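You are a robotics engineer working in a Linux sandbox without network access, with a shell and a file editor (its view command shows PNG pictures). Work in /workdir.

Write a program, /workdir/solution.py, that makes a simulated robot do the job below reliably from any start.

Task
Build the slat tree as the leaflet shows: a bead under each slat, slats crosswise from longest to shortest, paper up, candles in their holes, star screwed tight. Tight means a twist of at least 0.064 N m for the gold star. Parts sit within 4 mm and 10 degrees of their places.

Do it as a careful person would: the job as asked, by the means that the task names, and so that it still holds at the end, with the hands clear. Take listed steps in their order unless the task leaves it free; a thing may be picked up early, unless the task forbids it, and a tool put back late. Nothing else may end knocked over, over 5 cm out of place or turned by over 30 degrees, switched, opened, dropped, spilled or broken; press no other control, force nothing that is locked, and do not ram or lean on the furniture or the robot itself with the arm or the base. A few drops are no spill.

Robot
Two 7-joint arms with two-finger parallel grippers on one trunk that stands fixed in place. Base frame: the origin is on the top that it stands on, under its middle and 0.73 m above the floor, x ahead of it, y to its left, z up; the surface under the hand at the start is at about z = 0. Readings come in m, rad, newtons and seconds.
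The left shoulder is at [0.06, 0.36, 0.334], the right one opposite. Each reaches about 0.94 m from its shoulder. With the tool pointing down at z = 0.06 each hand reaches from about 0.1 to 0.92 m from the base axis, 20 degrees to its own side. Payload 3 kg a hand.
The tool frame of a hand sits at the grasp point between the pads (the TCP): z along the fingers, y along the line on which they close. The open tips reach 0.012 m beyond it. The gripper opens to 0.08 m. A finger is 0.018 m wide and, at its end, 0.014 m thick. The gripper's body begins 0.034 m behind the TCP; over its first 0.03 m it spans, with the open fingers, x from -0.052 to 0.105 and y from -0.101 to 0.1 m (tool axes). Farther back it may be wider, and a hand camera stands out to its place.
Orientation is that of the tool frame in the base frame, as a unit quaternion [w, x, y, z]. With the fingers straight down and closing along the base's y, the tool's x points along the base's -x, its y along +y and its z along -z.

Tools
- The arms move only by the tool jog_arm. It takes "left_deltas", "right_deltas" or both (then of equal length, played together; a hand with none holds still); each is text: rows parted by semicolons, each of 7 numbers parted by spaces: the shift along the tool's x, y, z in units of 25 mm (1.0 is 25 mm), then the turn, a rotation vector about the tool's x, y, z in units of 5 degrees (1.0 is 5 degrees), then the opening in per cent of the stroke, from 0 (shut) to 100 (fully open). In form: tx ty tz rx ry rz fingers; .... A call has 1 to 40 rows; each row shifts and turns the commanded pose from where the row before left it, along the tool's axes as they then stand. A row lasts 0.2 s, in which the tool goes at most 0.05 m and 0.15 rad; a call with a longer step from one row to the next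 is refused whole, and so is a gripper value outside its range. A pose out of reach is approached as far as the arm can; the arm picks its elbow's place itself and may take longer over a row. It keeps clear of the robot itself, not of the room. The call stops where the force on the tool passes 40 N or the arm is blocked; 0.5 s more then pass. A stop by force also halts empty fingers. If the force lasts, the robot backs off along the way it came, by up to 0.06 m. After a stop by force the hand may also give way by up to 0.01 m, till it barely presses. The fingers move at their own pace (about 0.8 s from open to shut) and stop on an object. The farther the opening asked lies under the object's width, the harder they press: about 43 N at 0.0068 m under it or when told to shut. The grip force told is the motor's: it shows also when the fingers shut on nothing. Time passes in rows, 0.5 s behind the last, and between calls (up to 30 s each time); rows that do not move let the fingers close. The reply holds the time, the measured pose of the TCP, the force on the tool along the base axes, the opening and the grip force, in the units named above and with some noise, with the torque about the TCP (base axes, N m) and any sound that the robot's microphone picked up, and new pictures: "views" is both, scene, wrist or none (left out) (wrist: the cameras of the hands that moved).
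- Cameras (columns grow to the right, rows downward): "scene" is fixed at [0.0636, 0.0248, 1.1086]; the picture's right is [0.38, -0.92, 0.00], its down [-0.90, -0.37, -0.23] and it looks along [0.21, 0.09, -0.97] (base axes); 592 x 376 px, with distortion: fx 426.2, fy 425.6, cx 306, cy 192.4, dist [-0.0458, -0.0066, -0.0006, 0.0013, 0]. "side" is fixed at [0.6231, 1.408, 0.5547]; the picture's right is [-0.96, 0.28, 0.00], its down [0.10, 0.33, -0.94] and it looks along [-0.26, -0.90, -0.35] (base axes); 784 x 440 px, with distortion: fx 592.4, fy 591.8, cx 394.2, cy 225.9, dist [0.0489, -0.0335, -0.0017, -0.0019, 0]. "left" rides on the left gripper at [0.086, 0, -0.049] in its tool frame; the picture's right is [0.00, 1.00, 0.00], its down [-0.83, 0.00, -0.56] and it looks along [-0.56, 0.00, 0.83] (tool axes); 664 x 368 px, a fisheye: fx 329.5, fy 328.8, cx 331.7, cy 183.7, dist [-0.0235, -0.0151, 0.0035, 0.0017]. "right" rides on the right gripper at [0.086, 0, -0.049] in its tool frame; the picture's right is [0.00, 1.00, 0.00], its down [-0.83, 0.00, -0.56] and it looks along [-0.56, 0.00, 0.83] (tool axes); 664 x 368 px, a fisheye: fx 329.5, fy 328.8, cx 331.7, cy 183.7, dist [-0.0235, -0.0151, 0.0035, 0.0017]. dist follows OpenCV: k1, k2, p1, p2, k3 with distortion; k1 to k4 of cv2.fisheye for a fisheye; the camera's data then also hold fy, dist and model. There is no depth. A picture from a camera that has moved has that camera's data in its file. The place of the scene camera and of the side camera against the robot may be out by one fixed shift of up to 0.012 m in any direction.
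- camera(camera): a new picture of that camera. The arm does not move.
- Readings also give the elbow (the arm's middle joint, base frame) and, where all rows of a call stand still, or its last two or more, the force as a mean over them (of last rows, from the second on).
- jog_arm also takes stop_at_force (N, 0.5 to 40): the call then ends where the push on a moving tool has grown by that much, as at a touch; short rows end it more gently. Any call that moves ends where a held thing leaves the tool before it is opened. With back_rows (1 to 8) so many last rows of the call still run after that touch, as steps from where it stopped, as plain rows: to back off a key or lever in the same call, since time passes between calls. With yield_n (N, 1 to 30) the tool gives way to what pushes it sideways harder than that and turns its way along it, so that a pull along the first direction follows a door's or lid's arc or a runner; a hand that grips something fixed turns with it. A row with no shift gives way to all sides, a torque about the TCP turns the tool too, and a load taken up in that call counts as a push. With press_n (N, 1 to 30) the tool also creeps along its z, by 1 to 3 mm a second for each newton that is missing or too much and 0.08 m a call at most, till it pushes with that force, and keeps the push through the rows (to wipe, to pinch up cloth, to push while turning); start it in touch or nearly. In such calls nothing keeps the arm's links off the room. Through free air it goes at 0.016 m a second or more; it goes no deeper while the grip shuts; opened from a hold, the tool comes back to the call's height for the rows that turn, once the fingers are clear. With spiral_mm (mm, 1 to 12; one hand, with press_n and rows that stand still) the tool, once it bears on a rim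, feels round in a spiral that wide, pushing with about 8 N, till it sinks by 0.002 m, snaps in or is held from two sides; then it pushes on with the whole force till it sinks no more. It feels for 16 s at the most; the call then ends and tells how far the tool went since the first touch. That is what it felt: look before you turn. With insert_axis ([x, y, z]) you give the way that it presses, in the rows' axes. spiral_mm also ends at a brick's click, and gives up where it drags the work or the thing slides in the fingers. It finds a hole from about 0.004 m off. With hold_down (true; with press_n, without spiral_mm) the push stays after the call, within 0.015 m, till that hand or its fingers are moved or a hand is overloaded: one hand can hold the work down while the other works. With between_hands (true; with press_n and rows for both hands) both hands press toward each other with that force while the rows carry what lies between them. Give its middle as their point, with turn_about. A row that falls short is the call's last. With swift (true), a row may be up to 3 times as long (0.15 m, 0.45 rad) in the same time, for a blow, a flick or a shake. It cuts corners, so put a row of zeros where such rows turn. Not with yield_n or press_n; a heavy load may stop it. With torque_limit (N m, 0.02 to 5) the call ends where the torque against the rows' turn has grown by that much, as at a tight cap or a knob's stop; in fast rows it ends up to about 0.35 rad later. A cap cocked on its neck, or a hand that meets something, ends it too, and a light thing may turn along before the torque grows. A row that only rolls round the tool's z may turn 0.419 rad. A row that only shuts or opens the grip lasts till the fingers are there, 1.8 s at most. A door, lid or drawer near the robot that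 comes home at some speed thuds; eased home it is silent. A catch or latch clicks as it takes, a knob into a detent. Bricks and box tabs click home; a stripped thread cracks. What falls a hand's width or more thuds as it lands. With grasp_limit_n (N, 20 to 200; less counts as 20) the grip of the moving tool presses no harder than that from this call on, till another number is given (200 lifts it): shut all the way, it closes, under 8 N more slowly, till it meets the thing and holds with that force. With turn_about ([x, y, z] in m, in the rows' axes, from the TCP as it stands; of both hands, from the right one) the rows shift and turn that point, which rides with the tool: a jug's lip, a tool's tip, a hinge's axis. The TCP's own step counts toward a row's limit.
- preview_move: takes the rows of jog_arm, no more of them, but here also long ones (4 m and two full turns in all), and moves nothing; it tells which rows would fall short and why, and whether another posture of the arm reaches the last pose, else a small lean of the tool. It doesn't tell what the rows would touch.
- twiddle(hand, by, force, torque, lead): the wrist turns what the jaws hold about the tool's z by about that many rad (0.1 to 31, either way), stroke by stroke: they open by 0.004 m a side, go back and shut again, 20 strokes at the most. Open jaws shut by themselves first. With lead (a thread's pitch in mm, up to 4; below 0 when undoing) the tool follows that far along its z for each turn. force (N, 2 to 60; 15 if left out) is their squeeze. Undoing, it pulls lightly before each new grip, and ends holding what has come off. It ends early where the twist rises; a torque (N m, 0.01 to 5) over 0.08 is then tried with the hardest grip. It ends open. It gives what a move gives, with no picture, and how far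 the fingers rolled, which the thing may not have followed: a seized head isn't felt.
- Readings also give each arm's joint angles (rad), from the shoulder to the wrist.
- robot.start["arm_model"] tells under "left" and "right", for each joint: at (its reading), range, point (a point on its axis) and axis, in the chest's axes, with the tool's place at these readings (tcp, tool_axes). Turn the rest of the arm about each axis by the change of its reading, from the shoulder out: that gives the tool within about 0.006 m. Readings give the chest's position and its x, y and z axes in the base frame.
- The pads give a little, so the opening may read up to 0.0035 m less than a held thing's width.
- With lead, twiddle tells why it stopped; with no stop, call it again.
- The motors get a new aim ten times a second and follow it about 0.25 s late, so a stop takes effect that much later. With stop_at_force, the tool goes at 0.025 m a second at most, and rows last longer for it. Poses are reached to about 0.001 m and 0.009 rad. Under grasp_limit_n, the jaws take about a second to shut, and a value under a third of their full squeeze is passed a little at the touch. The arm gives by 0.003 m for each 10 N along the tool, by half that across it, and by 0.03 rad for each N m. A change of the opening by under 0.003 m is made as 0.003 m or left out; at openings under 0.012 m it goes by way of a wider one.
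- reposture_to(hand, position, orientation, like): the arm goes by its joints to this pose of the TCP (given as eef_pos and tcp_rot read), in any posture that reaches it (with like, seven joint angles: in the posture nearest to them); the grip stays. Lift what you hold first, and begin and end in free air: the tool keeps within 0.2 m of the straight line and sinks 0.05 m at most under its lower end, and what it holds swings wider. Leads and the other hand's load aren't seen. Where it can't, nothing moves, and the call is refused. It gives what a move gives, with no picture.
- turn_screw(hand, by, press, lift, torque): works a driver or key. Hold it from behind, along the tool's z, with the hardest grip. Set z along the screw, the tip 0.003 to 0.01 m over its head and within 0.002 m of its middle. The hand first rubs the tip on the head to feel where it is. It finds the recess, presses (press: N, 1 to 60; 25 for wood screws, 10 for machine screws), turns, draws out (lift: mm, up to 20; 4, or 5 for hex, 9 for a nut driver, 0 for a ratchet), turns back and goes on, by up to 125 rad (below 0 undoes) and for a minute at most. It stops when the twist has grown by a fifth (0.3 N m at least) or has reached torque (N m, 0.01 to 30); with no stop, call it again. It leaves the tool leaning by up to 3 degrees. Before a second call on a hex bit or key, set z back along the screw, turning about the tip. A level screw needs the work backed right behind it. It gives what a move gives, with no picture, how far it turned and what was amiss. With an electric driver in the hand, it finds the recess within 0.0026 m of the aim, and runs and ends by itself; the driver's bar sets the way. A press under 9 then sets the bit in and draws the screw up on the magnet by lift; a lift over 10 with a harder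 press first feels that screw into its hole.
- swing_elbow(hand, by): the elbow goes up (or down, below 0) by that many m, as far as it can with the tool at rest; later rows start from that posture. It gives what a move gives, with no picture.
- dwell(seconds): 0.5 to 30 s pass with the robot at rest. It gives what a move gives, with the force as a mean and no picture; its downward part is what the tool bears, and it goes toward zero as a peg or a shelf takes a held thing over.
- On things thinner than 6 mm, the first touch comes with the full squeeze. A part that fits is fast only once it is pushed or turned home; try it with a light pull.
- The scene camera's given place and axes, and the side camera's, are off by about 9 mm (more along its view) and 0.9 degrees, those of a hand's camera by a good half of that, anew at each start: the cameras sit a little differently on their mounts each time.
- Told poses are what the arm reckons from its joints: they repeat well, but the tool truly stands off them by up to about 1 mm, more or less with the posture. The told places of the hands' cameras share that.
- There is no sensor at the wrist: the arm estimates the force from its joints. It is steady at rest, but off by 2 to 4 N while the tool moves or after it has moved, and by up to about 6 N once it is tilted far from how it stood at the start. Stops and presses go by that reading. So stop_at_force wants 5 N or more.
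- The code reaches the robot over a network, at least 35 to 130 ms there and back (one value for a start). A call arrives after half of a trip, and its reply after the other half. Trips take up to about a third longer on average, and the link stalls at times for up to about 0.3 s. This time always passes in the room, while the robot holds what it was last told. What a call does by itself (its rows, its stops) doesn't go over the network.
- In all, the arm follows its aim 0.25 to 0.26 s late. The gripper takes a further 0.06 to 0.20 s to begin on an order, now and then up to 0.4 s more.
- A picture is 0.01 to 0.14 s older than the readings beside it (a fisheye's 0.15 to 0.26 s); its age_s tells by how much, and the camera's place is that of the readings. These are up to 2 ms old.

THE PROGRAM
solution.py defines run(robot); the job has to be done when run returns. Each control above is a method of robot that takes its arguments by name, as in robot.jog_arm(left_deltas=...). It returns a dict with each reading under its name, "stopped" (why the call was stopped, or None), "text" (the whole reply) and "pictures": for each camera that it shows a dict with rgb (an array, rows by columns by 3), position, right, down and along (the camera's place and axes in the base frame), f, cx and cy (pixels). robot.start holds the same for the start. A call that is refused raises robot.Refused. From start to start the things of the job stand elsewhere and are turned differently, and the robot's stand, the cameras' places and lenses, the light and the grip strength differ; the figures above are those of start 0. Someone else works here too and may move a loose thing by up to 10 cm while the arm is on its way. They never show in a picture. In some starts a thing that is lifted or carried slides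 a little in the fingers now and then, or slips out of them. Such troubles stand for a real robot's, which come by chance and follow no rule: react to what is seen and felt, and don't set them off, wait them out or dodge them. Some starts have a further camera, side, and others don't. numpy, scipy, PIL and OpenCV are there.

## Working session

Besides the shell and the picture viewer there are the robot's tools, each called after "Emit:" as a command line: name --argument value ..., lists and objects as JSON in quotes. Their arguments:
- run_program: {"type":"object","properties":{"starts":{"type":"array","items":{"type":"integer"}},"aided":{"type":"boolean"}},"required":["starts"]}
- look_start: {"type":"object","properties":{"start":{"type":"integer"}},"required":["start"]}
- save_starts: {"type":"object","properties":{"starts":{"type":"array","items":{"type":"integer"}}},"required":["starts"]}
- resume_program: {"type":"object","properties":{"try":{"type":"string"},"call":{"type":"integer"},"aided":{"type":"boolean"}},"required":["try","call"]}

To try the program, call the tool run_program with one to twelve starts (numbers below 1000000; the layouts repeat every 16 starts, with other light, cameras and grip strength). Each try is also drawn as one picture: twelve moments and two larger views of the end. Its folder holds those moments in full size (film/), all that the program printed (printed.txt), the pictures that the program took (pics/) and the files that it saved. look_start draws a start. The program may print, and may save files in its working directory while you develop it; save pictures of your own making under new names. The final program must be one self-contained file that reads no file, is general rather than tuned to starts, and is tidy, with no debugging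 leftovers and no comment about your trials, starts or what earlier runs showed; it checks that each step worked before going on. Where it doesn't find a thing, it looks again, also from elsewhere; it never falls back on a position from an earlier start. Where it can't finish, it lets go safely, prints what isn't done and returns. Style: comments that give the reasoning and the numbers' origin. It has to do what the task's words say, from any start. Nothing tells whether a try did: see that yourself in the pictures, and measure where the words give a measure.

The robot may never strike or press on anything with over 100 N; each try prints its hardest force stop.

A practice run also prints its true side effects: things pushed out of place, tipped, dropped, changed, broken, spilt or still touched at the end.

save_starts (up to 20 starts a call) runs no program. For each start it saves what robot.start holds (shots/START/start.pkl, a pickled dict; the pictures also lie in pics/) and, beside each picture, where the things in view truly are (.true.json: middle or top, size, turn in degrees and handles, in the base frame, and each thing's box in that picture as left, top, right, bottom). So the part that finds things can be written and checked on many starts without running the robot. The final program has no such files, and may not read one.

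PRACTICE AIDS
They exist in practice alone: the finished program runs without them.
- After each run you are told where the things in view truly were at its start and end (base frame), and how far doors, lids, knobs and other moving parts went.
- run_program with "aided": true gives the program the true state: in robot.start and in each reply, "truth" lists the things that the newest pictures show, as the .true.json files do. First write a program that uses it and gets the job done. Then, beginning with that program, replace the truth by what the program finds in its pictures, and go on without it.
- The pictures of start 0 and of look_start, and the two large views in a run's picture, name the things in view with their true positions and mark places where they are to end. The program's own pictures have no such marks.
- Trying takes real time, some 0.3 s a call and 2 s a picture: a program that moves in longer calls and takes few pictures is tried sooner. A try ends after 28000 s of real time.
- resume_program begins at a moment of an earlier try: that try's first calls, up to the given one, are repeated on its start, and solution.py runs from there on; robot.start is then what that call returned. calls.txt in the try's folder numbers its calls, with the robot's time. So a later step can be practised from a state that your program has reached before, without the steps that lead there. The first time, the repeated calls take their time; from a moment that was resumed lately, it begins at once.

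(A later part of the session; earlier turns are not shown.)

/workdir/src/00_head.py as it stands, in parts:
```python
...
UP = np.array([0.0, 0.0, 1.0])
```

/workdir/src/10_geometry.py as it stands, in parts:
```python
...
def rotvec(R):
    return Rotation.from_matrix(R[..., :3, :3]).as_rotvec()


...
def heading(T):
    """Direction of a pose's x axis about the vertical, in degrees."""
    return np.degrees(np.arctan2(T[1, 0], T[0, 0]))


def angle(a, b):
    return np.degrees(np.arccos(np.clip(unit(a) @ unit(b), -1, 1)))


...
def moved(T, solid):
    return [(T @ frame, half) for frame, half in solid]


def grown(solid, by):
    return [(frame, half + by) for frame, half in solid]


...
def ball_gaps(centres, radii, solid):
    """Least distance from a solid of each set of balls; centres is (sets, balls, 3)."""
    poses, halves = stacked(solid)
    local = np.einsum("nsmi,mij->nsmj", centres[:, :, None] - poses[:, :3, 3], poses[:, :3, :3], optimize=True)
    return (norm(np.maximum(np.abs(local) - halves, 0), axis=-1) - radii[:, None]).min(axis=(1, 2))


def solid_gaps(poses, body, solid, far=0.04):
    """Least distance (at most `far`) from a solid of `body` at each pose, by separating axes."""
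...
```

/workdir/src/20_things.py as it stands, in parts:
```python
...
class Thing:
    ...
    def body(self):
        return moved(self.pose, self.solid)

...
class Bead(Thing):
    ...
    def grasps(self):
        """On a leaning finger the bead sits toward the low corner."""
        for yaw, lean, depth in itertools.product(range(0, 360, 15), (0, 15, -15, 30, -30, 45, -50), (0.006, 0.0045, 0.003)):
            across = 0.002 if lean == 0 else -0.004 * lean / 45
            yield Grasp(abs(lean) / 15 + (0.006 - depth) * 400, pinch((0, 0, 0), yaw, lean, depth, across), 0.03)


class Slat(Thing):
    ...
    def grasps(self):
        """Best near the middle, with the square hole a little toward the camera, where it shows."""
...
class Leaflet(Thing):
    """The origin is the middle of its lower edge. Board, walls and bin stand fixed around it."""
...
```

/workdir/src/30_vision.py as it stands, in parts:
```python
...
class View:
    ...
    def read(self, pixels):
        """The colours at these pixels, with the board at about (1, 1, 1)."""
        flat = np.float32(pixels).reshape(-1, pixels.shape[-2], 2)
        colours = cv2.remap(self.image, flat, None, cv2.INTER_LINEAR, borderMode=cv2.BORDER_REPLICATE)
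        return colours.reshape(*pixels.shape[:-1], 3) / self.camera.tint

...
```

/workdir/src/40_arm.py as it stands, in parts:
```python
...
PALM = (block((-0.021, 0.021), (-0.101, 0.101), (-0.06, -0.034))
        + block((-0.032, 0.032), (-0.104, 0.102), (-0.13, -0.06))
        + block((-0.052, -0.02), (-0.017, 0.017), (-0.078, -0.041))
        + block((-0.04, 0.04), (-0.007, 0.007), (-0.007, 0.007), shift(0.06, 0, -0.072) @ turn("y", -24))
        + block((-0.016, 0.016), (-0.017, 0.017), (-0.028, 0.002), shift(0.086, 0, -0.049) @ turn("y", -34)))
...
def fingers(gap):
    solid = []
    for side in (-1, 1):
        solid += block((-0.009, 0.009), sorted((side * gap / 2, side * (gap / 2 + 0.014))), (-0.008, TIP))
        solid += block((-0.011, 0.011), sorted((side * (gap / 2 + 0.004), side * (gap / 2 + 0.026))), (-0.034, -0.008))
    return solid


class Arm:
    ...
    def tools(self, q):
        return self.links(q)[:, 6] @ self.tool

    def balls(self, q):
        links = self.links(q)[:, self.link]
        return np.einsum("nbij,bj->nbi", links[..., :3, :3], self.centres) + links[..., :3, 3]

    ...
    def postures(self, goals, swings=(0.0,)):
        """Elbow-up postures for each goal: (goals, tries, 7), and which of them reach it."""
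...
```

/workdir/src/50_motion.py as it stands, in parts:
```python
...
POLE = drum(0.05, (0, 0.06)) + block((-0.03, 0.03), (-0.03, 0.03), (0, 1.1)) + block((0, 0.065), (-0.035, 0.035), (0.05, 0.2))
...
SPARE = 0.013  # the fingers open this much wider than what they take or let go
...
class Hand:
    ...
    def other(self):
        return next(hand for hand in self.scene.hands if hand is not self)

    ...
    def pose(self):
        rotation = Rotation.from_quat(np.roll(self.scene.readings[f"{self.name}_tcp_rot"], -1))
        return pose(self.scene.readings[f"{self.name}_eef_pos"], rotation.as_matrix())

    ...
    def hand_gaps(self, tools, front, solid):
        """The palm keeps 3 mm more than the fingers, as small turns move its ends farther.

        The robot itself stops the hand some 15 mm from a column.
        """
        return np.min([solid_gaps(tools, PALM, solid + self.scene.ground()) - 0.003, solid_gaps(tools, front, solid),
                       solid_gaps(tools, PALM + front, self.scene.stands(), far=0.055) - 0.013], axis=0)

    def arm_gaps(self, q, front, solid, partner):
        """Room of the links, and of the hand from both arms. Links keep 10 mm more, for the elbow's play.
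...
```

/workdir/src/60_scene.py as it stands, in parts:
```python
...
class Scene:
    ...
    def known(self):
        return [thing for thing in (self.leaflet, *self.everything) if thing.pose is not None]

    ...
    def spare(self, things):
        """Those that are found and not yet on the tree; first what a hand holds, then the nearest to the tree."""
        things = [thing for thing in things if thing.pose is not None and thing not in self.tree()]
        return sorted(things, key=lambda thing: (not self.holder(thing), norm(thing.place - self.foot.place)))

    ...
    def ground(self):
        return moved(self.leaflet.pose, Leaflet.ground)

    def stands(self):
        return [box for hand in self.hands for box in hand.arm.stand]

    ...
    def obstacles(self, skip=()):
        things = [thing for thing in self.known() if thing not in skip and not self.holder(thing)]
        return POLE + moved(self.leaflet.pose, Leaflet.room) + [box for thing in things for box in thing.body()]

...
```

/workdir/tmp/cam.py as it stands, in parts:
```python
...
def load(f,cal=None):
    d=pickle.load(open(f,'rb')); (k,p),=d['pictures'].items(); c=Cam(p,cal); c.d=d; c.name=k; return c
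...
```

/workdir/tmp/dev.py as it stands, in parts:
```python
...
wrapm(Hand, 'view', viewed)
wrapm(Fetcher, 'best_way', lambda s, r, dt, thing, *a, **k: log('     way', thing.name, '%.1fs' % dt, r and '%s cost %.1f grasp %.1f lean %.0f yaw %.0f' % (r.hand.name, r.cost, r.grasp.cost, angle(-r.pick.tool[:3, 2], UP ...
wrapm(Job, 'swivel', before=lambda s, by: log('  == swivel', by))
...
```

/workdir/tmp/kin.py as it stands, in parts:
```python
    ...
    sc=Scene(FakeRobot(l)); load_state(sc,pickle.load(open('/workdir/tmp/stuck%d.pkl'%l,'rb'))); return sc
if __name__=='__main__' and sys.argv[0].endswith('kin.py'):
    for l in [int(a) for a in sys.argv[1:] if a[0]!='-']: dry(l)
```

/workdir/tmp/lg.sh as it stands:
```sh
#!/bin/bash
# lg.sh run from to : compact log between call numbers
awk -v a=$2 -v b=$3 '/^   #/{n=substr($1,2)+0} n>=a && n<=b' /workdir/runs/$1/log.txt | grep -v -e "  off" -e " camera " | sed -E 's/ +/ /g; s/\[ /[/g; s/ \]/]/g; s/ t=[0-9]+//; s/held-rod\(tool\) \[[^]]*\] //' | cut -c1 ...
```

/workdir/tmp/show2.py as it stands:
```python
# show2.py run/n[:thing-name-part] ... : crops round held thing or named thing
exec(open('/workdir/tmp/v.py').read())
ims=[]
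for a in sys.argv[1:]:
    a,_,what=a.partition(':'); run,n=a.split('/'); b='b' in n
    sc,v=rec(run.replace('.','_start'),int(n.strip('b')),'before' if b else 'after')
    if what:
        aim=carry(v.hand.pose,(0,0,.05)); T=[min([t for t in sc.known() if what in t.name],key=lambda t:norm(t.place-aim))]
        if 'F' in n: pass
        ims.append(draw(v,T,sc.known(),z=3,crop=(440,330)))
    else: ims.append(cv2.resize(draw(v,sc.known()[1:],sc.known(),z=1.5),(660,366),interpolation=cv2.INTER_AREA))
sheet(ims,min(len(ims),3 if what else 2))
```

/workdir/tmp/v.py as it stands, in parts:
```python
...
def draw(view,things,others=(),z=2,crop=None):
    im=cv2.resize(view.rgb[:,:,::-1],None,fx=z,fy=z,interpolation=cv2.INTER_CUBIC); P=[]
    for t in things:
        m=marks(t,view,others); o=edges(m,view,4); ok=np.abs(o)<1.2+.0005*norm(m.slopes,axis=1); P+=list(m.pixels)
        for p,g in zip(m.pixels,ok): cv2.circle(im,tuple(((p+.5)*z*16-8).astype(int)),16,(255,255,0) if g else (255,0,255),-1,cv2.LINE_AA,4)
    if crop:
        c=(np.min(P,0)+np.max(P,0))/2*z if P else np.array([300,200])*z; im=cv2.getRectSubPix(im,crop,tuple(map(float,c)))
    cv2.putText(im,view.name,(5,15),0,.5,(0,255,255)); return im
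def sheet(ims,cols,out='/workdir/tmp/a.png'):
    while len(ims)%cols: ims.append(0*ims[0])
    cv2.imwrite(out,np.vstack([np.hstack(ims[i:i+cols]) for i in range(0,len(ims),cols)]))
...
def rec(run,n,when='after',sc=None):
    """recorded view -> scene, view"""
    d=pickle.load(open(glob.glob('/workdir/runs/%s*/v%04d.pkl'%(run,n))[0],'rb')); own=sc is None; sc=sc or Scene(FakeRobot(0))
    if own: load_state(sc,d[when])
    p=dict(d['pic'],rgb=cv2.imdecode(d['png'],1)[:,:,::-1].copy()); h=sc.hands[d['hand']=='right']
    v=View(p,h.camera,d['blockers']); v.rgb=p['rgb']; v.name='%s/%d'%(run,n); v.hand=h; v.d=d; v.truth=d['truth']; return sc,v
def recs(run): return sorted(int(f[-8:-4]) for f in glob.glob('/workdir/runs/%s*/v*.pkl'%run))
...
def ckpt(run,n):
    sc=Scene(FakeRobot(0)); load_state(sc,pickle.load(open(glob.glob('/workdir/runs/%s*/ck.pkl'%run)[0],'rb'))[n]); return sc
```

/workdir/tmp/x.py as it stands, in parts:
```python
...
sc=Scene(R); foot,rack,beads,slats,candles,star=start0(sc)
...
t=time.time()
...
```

View /workdir/tmp/a.png

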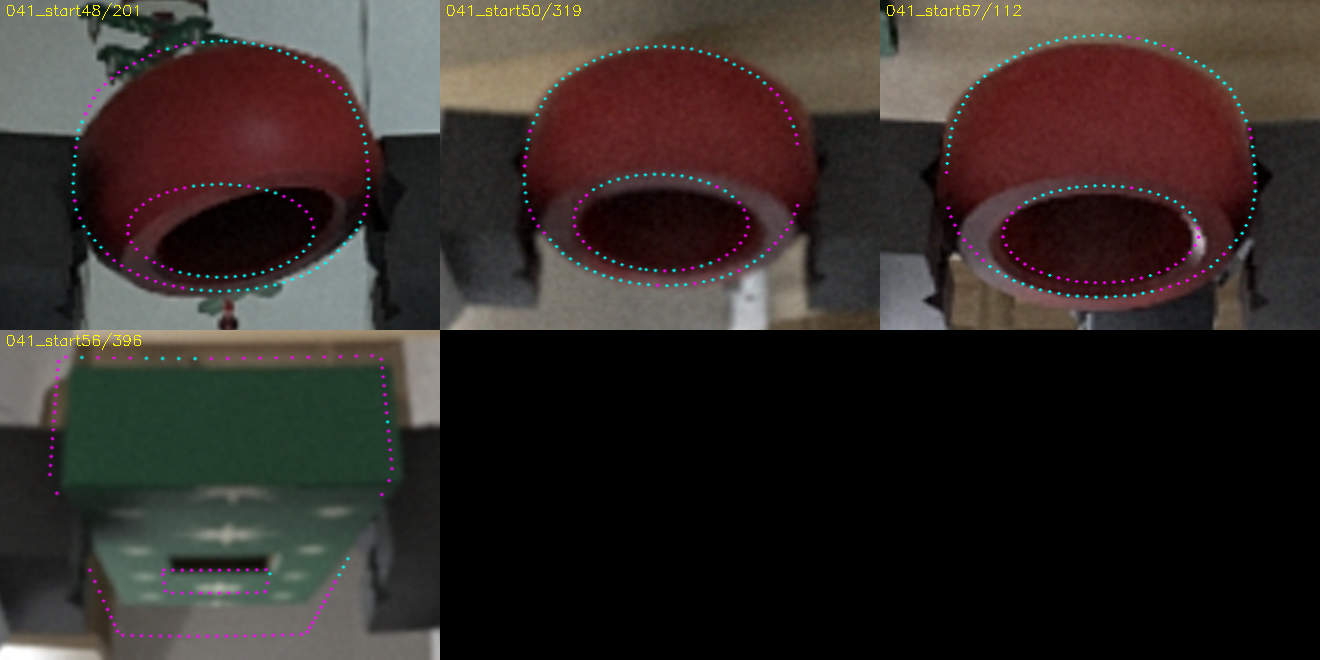

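```bash
cd /workdir && f() { tmp/lg.sh 041_start$1 $2 $3 ${4:-130} | sed -E 's/ Tz -?[0-9.]+//; s/ gap / g/; s/jog_ //'; }; f 50 60 71 | grep -v "fit candle" | tail -16; echo ...; f 50 98 106 | tail -11; echo ...; f 50 419 457 | tail -44
```

```text
 way bead 2.3s None
 way bead 3.3s None
 way bead 4.2s None
 way bead 2.3s None
 way bead 3.0s None
 way bead 2.5s left cost 22.2 grasp 2.2 lean 15 yaw 1
 #61 repo r [400.1 -330.2 540.2] F [-0.4 0.1 1.3] g79.9 
 #62 l [-240.3 739.9 419.6] F [-0.3 1.9 2.5] g0.0 
 #63 repo l [270.9 630.1 400.8] F [-2.3 1.7 2.6] g0.0 
 #64 repo l [486.4 159.4 87.6] F [-0.6 0.5 1.6] g0.0 
 fit bead True 0.98/1.00 [500.4 155.3 15.] h-25.9 ERR [2.4 -0.7 -2.] tilt 2/0
 #67 l [486.7 160.4 38.] F [-0.4 0.8 3.1] g0.0 stop_=6 STOP stopped in row 4 (left hand): the force on the tool ch
 #68 l [456.1 185.6 35.7] F [0.1 0.4 0.7] g0.0 
 #69 l [455.7 185.3 87.9] F [-1.7 -0.4 0.5] g0.0 
 fit bead False 0.00/1.00 0.00/0.40 0.00/0.67 0.44/0.21 0.20/0.37 0.00/0.46 0.06/0.70 0.05/1.00..10 
 TROUBLE the bead isn't where it was
...
 way bead 2.3s left cost 16.0 grasp 1.2 lean 13 yaw -6
 way bead 3.9s None
 way bead 1.9s right cost 16.1 grasp 1.6 lean 3 yaw 9
 #99 r [326.5 -29.2 343.3] F [3. -0.9 0.6] g0.0 
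 #100 repo r [500.2 147.4 199.7] F [1. -0.8 0.] g0.0 
 #101 repo r [500.5 147.5 85.8] F [0.8 -0.9 2.6] g0.0 
 fit bead True 0.91/1.00 [504.3 154.4 14.3] h-18.5 ERR [1.3 -1.6 -2.7] tilt 1/0
 #104 r [499.8 147.6 36.] F [1.3 -1.3 1.1] g0.0 stop_=6 STOP stopped in row 4 (right hand): the force on the tool 
 #105 r [496.5 147.9 36.] F [0.4 -1.3 1.6] g0.0 STOP stopped in row 3 (right hand): the force on the tool passed 
 TROUBLE the right hand fell short: stopped in row 3 (right hand): the force on the tool passed its limit at 40 N (the readings ar
 #106 repo r [400.1 -330.4 539.9] F [0.7 0. 1.5] g0.0 
...
 #430 repo l [450.4 -49.3 309.8] F [-0.9 0.2 0.7] g0.0 
 #431 repo l [318.5 584.8 400.2] F [-1.1 -0.3 1.8] g0.0 
 #432 repo l [-240.3 739.6 419.8] F [-0.4 0.8 1.9] g0.0 
 #433 r [400. -329.9 540.1] F [1.2 -2.3 0.9] g0.0 
 #434 repo r [493. -73. 83.3] F [0.4 -0.5 1.9] g0.0 
 fit 110 mm slat True 0.97/1.00 [492.8 -75.2 15.5] h90.3 ERR [0.8 -1.2 0.5] tilt 1/0 yaw 0.3
 #437 r [494.1 -74.5 32.9] F [0.7 -2. 1.7] g0.0 stop_=6 STOP stopped in row 4 (right hand): the force on the tool 
 #438 r [528.4 -135. 30.6] F [0.6 -1.1 1.7] g0.0 
 #439 r [529. -134.5 82.8] F [-0.3 -1.1 -0.4] g0.0 
 fit 110 mm slat True 0.17/1.00 0.84/1.00 [501.9 -85.5 15.9] h90.6 ERR [0.9 -1.5 0.9] tilt 2/0 yaw 0.6
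 way 110 mm slat 1.9s None
 == unblock
 way 110 mm slat 0.9s None
 way 110 mm slat 0.9s None
 way 110 mm slat 0.9s None
 way 110 mm slat 1.0s None
 way 110 mm slat 1.0s None
 way 110 mm slat 1.1s None
 way 110 mm slat 1.2s None
 way 110 mm slat 1.3s None
 way 110 mm slat 1.3s None
 way 110 mm slat 1.9s None
 way 110 mm slat 1.1s None
 way 110 mm slat 1.0s None
 way 110 mm slat 0.7s right cost 13.9 grasp 0.8 lean 0 yaw 90
 #442 repo r [500.8 -85.3 83.1] F [1.5 -1.1 1.] g0.0 
 fit 110 mm slat True 0.97/1.00 [501.8 -85.5 15.4] h90.5 ERR [0.8 -1.5 0.4] tilt 2/0 yaw 0.5
 #445 r [501.6 -84.5 33.1] F [0.6 -0.1 1.6] g0.0 stop_=6 STOP stopped in row 4 (right hand): the force on the too
 #446 r [520.9 -119.5 32.9] F [-0.8 -0.9 9.1] g0.0 
 #447 r [520.9 -119.9 83.] F [0.8 -1.7 2.4] g0.0 
 fit 110 mm slat True 0.14/1.00 0.90/1.00 [508.2 -94.1 15.9] h90.4 ERR [1.2 -1.1 0.9] tilt 2/0 yaw 0.4
 way 110 mm slat 3.2s None
 == unblock
 way 110 mm slat 1.3s None
 way 110 mm slat 1.1s None
 way 110 mm slat 1.0s None
 way 110 mm slat 0.3s right cost 13.1 grasp 1.8 lean 15 yaw 90
 #450 repo r [507. -94.1 82.7] F [-0.2 -1.1 1.4] g0.0 
 fit 110 mm slat True 0.97/1.00 [507.7 -94.4 15.7] h90.2 ERR [0.7 -1.4 0.7] tilt 1/0 yaw 0.2
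 #453 r [507.7 -94.2 32.8] F [0.9 -0.6 3.2] g0.0 stop_=6 STOP stopped in row 4 (right hand): the force on the tool
 #454 r [547.2 -94. 30.3] F [1.4 -0.3 -0.9] g0.0 
 #455 r [547.3 -94.3 82.7] F [2.2 -0.5 -0.3] g0.0 
 fit 110 mm slat False 0.18/1.00 0.38/1.00 0.38/1.00 0.31/1.00 0.34/0.79 0.25/1.00 0.30/0.74 0.31/0.94..13 
 TROUBLE the 110 mm slat isn't where it was
```

```bash
cd /workdir && f() { tmp/lg.sh 041_start$1 $2 $3 ${4:-118} | grep -v " way .*None" | sed -E 's/ Tz -?[0-9.]+//; s/ gap / g/; s/jog_ //; s/STOP.*/STOP/' | grep -v repo; }; echo 49; f 49 376 392 | tail -n +3 | head -12; echo 53; f 53 336 348 | tail -n +3| head -12; echo 56; f 56 362 386 | tail -n +3| head -22; echo 50; f 50 419 429 | tail -n +3
```

```text
49
STEP 11 0 call 376 real 1121 cpu 129
 == unblock
 way 80 mm slat 0.4s left cost 14.3 grasp 0.6 lean 0 yaw 22
 #377 l [402. 290.3 247.3] F [-1. -1.7 -0.7] g0.0 
 fit 80 mm slat True 0.88/1.00 [571.4 535. 15.8] h21.7 ERR [-0.6 0. 0.8] tilt 0/0 yaw -0.3
 #382 l [583.8 536.1 35.8] F [1.1 -1.4 1.3] g0.0 stop_=6 STOP
 #383 l [596.9 604.1 35.8] F [0.5 -4.1 5.9] g0.0 
 #384 l [595.9 604.3 85.5] F [-0.8 -2. -0.4] g0.0 
 fit 80 mm slat True 0.88/1.00 [582.9 593.7 15.7] h25.5 ERR [-1.1 -0.3 0.7] tilt 0/0 yaw 0.5
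 way 80 mm slat 0.4s left cost 8.1 grasp 1.8 lean 15 yaw -155
 #387 l [596.8 604.4 85.2] F [0.2 -1.4 -0.4] g43.2 
 fit 80 mm slat True 0.79/1.00 0.79/1.00 0.33/1.00 0.39/1.00 0.30/0.76 0.28/1.00 0.26/1.00 0.23/1.00..13 [583. 593.1 1
53
STEP 11 0 call 336 real 1167 cpu 218
 == unblock
 way 80 mm slat 0.7s left cost 15.7 grasp 2.3 lean 15 yaw -172
 #338 l [-240.5 739.8 420.1] F [-0.5 -0.2 -1.] g0.0 
 fit 80 mm slat True 0.77/0.86 0.77/0.86 0.11/0.87 0.09/0.75 0.19/0.95 0.02/0.73 0.36/0.74 0.21/0.92..13 [553.4 424.3 
 #344 l [554.6 422.3 35.9] F [2. 1.4 1.6] g0.0 stop_=6 STOP
 #345 l [547.7 462.4 34.3] F [2.5 1. 4.7] g0.0 
 #346 l [547.4 460.5 85.9] F [3. 1.2 -0.8] g0.0 
 fit 80 mm slat True 0.31/0.90 0.90/1.00 [550. 443.6 14.5] h6.5 ERR [1. 0.6 -0.5] tilt 1/0 yaw -0.5
 way 80 mm slat 0.4s left cost 6.7 grasp 2.3 lean 15 yaw -173
56
STEP 11 0 call 362 real 1022 cpu 112
 way star 0.8s left cost 22.5 grasp 0.0 lean 17 yaw -156
 == unblock
 way 80 mm slat 0.6s left cost 16.2 grasp 1.0 lean 15 yaw 33
 #365 l [-239.8 740.5 419.8] F [-1.1 0.1 0.2] g0.0 
 fit 80 mm slat True 0.92/1.00 [512.1 568.5 14.4] h33.1 ERR [1.1 0.5 -0.6] tilt 1/0 yaw 0.1
 #371 l [513.2 566.8 33.6] F [-0.6 -0.4 2.2] g0.0 stop_=6 STOP
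 #372 l [542.8 591.8 33.6] F [-1.4 -2.5 6.9] g0.0 
 #373 l [542.9 592.3 83.7] F [-0.2 0.9 -0.1] g0.0 
 fit 80 mm slat True 0.28/1.00 0.91/1.00 [516.8 572.8 15.] h33.2 ERR [0.8 0.8 -0.] tilt 1/0 yaw 0.2
 == unblock
 way 80 mm slat 0.4s left cost 13.1 grasp 0.6 lean 0 yaw 33
 fit 80 mm slat True 0.93/1.00 [517.2 572.8 14.7] h33.2 ERR [1.2 0.8 -0.3] tilt 1/0 yaw 0.2
 #379 l [516.3 572.7 33.7] F [0.2 0.3 1.2] g0.0 stop_=6 STOP
 #380 l [547.1 597.6 33.6] F [-2. -2.3 6.8] g0.0 
 #381 l [547.7 598.4 83.2] F [1.3 -0.3 -0.6] g0.0 
 fit 80 mm slat True 0.31/1.00 0.91/1.00 [521. 576.3 15.1] h33.4 ERR [1. 0.3 0.1] tilt 1/0 yaw 0.4
 way 80 mm slat 0.7s left cost 9.9 grasp 2.7 lean 15 yaw -147
 #384 l [547.5 598.3 83.2] F [1.3 -0.4 -0.2] g43.3 
50
STEP 9 0 call 419 real 1259 cpu 157
 == unblock
 way 110 mm slat 0.6s right cost 13.8 grasp 0.8 lean 0 yaw 90
 #420 l [382.8 218. 244.1] F [-0.9 0.3 1.9] g0.0 
 fit 110 mm slat True 0.99/1.00 [484.8 -60.2 15.7] h89.8 ERR [0.8 -0.2 0.7] tilt 0/0 yaw -0.2
 #425 l [485.3 -61.3 33.4] F [-1.9 1.1 1.8] g0.0 stop_=6 STOP
 #426 l [520. -121.7 31.5] F [-1.2 0.6 1.7] g0.0 
 #427 l [519.9 -121.7 83.3] F [-0.3 0.2 1.3] g0.0 
 fit 110 mm slat True 0.12/1.00 0.99/1.00 [492.6 -73.8 16.2] h90.0 ERR [0.6 0.2 1.2] tilt 0/0 yaw 0.0
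 == unblock
 way 110 mm slat 0.7s right cost 11.8 grasp 0.0 lean 0 yaw 90
```

```bash
cd /workdir && cat > tmp/why.py <<'E'
# why.py run call thing-index-name : which constraint stops a pick
exec(open('/workdir/tmp/v.py').read())
def why(sc,thing,grasps=None):
    solid=sc.obstacles([thing]); G=grasps or list(thing.grasps()); tools=np.array([thing.pose@g.tool for g in G]); front=fingers(G[0].width+SPARE)
    print(thing.name,thing.place*1000,'h%.0f'%heading(thing.pose),'foot',sc.foot.place*1000,'leaflet',sc.leaflet.place*1000)
    names={t.name+str(i):t.body() for i,t in enumerate(sc.known()) if t is not thing}; names['room']=moved(sc.leaflet.pose,Leaflet.room)+POLE; names['stand']=grown(sc.stands(),.013)
    gr=solid_gaps(tools,front,sc.ground(),far=.002)>.0005
    for h in sc.hands:
        hg=np.where(gr,h.hand_gaps(tools,front,solid),-1); o=np.argsort(-hg)
        if h.name=='left':
            for i in o[:2]:
                w=min(names,key=lambda n:solid_gaps(tools[i:i+1],PALM+front,names[n])[0]); print('  hand gap %.1f'%(hg[i]*1000),w,'lean %.0f'%angle(-tools[i,:3,2],UP))
        ok=o[hg[o]>-.004][:150]
        if not len(ok): continue
        q,good=h.arm.postures(tools[ok],(0,.7,-.7,1.4,-1.4)); idx=np.repeat(ok,5)[good.ravel()]; q=q[good]
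        if not len(q): print('  ',h.name,'no IK'); continue
        ag=h.arm_gaps(q,front,solid,h.other.rest); j=np.argsort(-np.minimum(ag,hg[idx]))[:2]
        for k in j:
            b=h.arm.balls(q[k:k+1]); w=min(names,key=lambda n:ball_gaps(b[:,6:],h.arm.radii[6:],names[n])[0] if n!='stand' else 1)
            print('  ',h.name,'hand %.1f arm %.1f'%(hg[idx[k]]*1000,ag[k]*1000),w,'%.1f'%(ball_gaps(b[:,6:],h.arm.radii[6:],names[w])[0]*1000),'lean %.0f'%angle(-tools[idx[k],:3,2],UP),q[k])
if __name__=='__main__':
  for a in sys.argv[1:]:
    run,n,name=a.split('/'); sc=ckpt(run.replace('.','_start'),int(n))
    why(sc,sc.spare([t for t in sc.everything if t.name.startswith(name)])[0])
E
grep -h "^STEP" runs/041_start67/log.txt | tail -9 | head -4; python tmp/why.py 041.50/60/bead 041.50/419/110 041.49/376/80 041.53/336/80 041.56/362/80 041.67/310/bead
```

```text
STEP 6 0 call 376 t=870 real 1374 cpu 274
STEP 7 0 call 400 t=927 real 1448 cpu 279
STEP 8 0 call 420 t=962 real 1503 cpu 285
STEP 9 0 call 442 t=1009 real 1566 cpu 296
bead [499.02 154.56  16.49] h-29 foot [359.38 179.14   8.75] leaflet [528.66 178.41   9.01]
  hand gap 4.6 leaflet0 lean 30
  hand gap 4.3 foot1 lean 30
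   left hand 4.3 arm -8.9 foot1 1.1 lean 30 [ 0.66  0.49 -0.25  2.34 -1.84  0.24 -0.59]
   left hand 4.3 arm -11.7 foot1 -1.7 lean 30 [ 0.39  0.47  0.02  2.35 -1.85  0.35 -0.66]
   right hand 0.3 arm 20.5 foot1 30.5 lean 30 [ 1.18  0.83 -0.34  1.97 -0.18 -0.11 -2.49]
   right hand 0.3 arm 20.5 foot1 30.5 lean 30 [ 1.08  0.82 -0.32  1.89 -0.85 -0.07 -1.91]
110 mm slat [484.97 -62.09  15.02] h90 foot [359.21 179.64   9.43] leaflet [528.66 178.41   9.01]
  hand gap -0.7 candle19 lean 15
  hand gap -1.2 candle18 lean 15
   left hand -0.7 arm 62.3 candle18 72.3 lean 15 [ 0.41  0.81  0.47  1.77 -0.66  0.94 -3.46]
   left hand -0.7 arm 62.3 candle18 72.3 lean 15 [ 0.31  0.85  0.58  1.76 -0.76  0.99 -3.4 ]
   right hand -0.7 arm 62.2 candle18 72.2 lean 15 [ 0.29  0.52  0.3   2.37  0.5   0.16 -1.51]
   right hand -0.7 arm 62.2 candle18 72.2 lean 15 [ 0.04  0.57  0.47  2.39 -0.05  0.12 -1.09]
80 mm slat [571.81 534.33  15.01] h22 foot [357.65 279.48   9.55] leaflet [528.17 279.9    8.98]
  hand gap -15.2 room lean 40
  hand gap -15.5 leaflet0 lean 40
80 mm slat [554.35 423.51  15.02] h8 foot [361.05 179.21   8.92] leaflet [530.29 179.67   9.01]
  hand gap -3.8 leaflet0 lean 40
  hand gap -6.8 leaflet0 lean 40
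   left no IK
   right no IK
80 mm slat [512.53 566.39  15.  ] h33 foot [307.33 278.46   9.18] leaflet [478.77 278.71   9.01]
  hand gap 2.1 leaflet0 lean 30
  hand gap 1.3 leaflet0 lean 30
   left hand 1.3 arm -26.4 room -16.4 lean 30 [-0.22  0.73 -0.25  1.83  0.25  1.14 -0.05]
   left hand 1.3 arm -26.4 room -16.4 lean 30 [-0.29  0.72 -0.17  1.83  0.19  1.13 -0.01]
   right no IK
bead [205.26 384.9   12.01] h10 foot [358.36 -19.72   9.5 ] leaflet [529.01 -81.19   9.  ]
  hand gap -35.7 stand lean 12
  hand gap -41.1 stand lean 11
```

```bash
cd /workdir && head -14 runs/041_start67/log.txt | grep -v off | cut -c1-120; cat > tmp/q1.py <<'E'
exec(open('/workdir/tmp/v.py').read())
for s in (48,49,50,67,52,53,54,55,56,57,58,59):
    ck=pickle.load(open('/workdir/runs/041_start%d/ck.pkl'%s,'rb')); P=ck[min(ck)]['poses']; print(s,(P[1][:2,3]-P[0][:2,3])*1000,'%.1f'%heading(P[0]),[np.r_[h[4][:3,3]*1000,np.degrees(rotvec(h[4]))].round(1) for h in ck[min(ck)]['hands']])
ims=[]
for n in recs('041_start67')[:4]:
    sc,v=rec('041_start67',n); ims.append(draw(v,[sc.leaflet] if sc.leaflet.pose is not None else [],z=1))
sheet(ims,2)
E
python tmp/q1.py
```

```text
   #1 jog_ l t=1 [534.3 -16.8 420.6] F [-1.1  1.8 -1.3] Tz 0.03 gap 79.9  
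   #2 jog_ r t=3 [ 337.5 -442.   420.8] F [-1.3  0.6 -0.6] Tz -0.49 gap 79.9  
   #3 repo l t=5 [339.5 349.8 420.2] F [1.7 1.4 0.8] Tz 0.22 gap 79.9  
   #5 camera left
   #6 repo r t=7 [ 339.7 -349.8  419.5] F [-0.6  0.4  0.3] Tz -0.14 gap 79.9  
   #8 camera right
   #9 repo r t=10 [ 399.6 -330.1  539.9] F [-0.6  0.7  0.7] Tz -0.30 gap 79.9  
   #10 repo l t=12 [345.9 113.6 342.6] F [-0.3  2.6  1.3] Tz 0.15 gap 79.9  
   #12 camera left
   #13 repo l t=16 [319.2  76.7 341.5] F [0.6 2.1 0.2] Tz 0.10 gap 79.9  
   #15 camera left
   #16 repo l t=24 [360.1 101.3 340.5] F [0.6 0.9 1.2] Tz -0.02 gap 79.9  
48 [-169.76   -0.01] -0.0 [array([ 4.7,  3.6,  1.2, -0. , -0.5,  0.7]), array([-1.2, -0.6,  0.6,  0.1,  0.7, -0.5])]
49 [-170.25    0.15] 0.1 [array([-3.2, 11. ,  0.7, -0.1,  0.1,  0.4]), array([-0.7, -1.9,  2.6, -0. ,  0.2, -0.5])]
50 [-169.28    0.74] -0.1 [array([ 0.3,  1.9, 13.1, -0.2,  0.3,  0. ]), array([ 3. , -3.5, -6.3, -0.5, -0.4,  0.1])]
67 [-170.03   61.77] 0.1 [array([ 2.9,  4.7, -3. , -0.6,  0.1,  0.2]), array([ 0.2,  2.4,  1.7, -0.1, -0. ,  0.1])]
52 [-170.24   -0.05] 0.1 [array([-2. ,  0.9,  7.7, -0.4, -0.1,  0.1]), array([ 0.5, -3. ,  6.6,  0.1,  0.2,  0.1])]
53 [-169.94    0.16] 0.1 [array([ 1.6, -1.4,  4.1,  0.2, -0.3, -0.2]), array([-4. ,  1.9, -5.1, -0.6,  1.1, -0. ])]
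54 [-169.76    0.62] -0.0 [array([ 5.1, -0.4, -8.7, -0.7, -0.1,  0.4]), array([ 2.5, -9.5, -2.7, -0.2, -0.2,  0.1])]
55 [-170.81   -0.29] 0.0 [array([-4.8, -0.7,  9.1, -0. , -0. ,  0. ]), array([ 4.9,  0.1,  3.9, -0.5,  0.2, -0.1])]
56 [-170.54    0.49] -0.1 [array([-2. , -0.2, -2.5,  0.4,  0. ,  0.1]), array([ 1.9,  0.9, -8.9,  0.1, -0.4,  0. ])]
57 [-170.23    0.6 ] 0.0 [array([ 3.2,  0. , 15.7, -0.1,  0.1, -0.6]), array([ 3.6,  0.1, -5.3, -0.1,  0.4,  0.8])]
58 [-169.21   -0.15] 0.1 [array([ 4.4, -0.3, -6.9,  0.3,  0.5, -0.1]), array([-2.4,  0.7,  6.2, -0.1, -0.3, -0.3])]
59 [-170.08    0.56] -0.1 [array([-0.2,  2.6, -4.3, -0. , -0.3, -0.2]), array([-4.9,  1.6, -7. , -0.5, -0.1,  0.4])]
```

View /workdir/tmp/a.png

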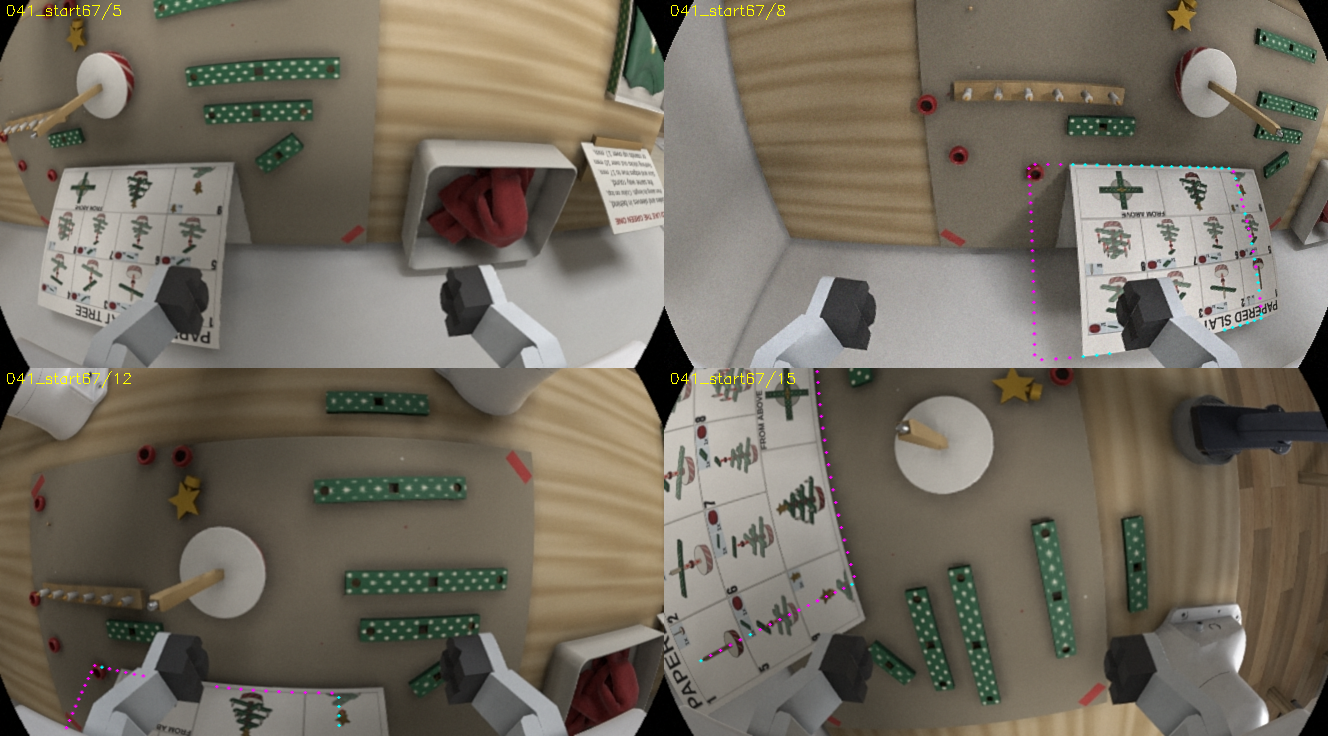

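```bash
cd /workdir && f() { tmp/lg.sh 041_start$1 $2 $3 ${4:-130} | grep -v " way .*None" | sed -E 's/ Tz -?[0-9.]+//; s/ gap / g/; s/jog_ //; s/STOP.*/STOP/' | grep -v repo; }; f 57 165 186 | tail -20; grep "fit 200" runs/041_start57/log.txt | tail -3 | cut -c1-150; python tmp/show2.py 041.57/177 041.57/186 041.57/193 041.57/196; ls runs/041_start57/v01[789]*
```

```text
 #166 l [240.2 587. 84.5] F [0.5 0.9 -0.2] g43.2 
 #167 l [241.1 587.9 24.5] F [0.1 0.9 0.3] g43.2 stop_=10 
 #168 l [241. 587.8 24.4] F [0.1 0.8 0.2] g29.3 
 #169 l [240.3 588.1 83.9] F [0.4 0.5 0.] g29.3 
 #172 l [370.3 234.6 248.2] F [-0.4 1.7 -0.1] g29.3 
 fit 200 mm slat True 0.71/0.37 0.83/0.32 [359. 234.5 237.5] h4.1 ERR [1. -0.5 1.5] tilt 15/2 yaw 3.1
 tree 1 0.88/0.25 [359.3 279.9 9.1] h0.8 tilt 0.02 grip [8.2 -0.2 13.3]
 #175 l [367.1 279.3 252.6] F [1.4 -0.8 -0.1] g29.3 
 #176 l [367.7 279.9 231.1] F [0.1 0.4 0.4] g29.3 stop_=6 STOP
 #177 l [366.8 280.7 252.7] F [0.6 0.2 -1.1] g29.3 
 #178 l [365.1 235.7 253.9] F [-0.2 1.2 0.] g29.3 
 fit 200 mm slat True 0.83/0.32 [357.7 235.4 240.] h0.8 ERR [0.7 0.4 1.] tilt 1/16 yaw 2.8
 tree 1 0.86/0.27 [359. 280.1 9.1] h0.9 tilt 0.04 grip [7.4 -0. 13.8]
 #181 l [366.4 280.3 252.1] F [0.2 0.6 -0.7] g29.3 
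 #182 l [366.3 280.4 223.6] F [-1.1 0.1 1.3] g29.3 stop_=6 STOP
 #183 l [366.6 280.4 223.8] F [0.7 0. 0.] g43.2 
 #184 l [365.1 235.5 253.9] F [0.1 0.3 -1.] g43.2 
 tree 1 0.67/0.37 [358.9 280.2 9.] h0.7 tilt 0.02 
 fit 200 mm slat False 0.28/0.37 [358.9 280.2 92.7] h0.7 ERR [0.9 0.2 -115.3] tilt 0/15 yaw 0.7
 TROUBLE the 200 mm slat didn't slide down to its place
     fit 200 mm slat False 0.62/4.69 0.62/4.67 0.60/4.31 0.62/4.67 0.52/4.02 0.45/4.10 0.41/3.21 0.59/2.84..12  
     fit 200 mm slat False 0.03/6.47 0.03/6.10 0.04/5.74 0.10/5.60 0.08/5.34 0.12/5.46 0.12/5.65 0.30/5.58..12  
     fit 200 mm slat False 0.62/7.37 0.59/7.72 0.53/6.63 0.60/7.66 0.49/6.83 0.48/6.43 0.47/5.53 0.39/4.91..12  
runs/041_start57/v0174.pkl
runs/041_start57/v0180.pkl
runs/041_start57/v0186.pkl
runs/041_start57/v0189.pkl
runs/041_start57/v0192.pkl
runs/041_start57/v0195.pkl
runs/041_start57/v0198.pklTraceback (most recent call last):
  File "/workdir/tmp/show2.py", line 6, in <module>
    sc,v=rec(run.replace('.','_start'),int(n.strip('b')),'before' if b else 'after')
         ~~~^^^^^^^^^^^^^^^^^^^^^^^^^^^^^^^^^^^^^^^^^^^^^^^^^^^^^^^^^^^^^^^^^^^^^^^^
  File "<string>", line 89, in rec
IndexError: list index out of range
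```

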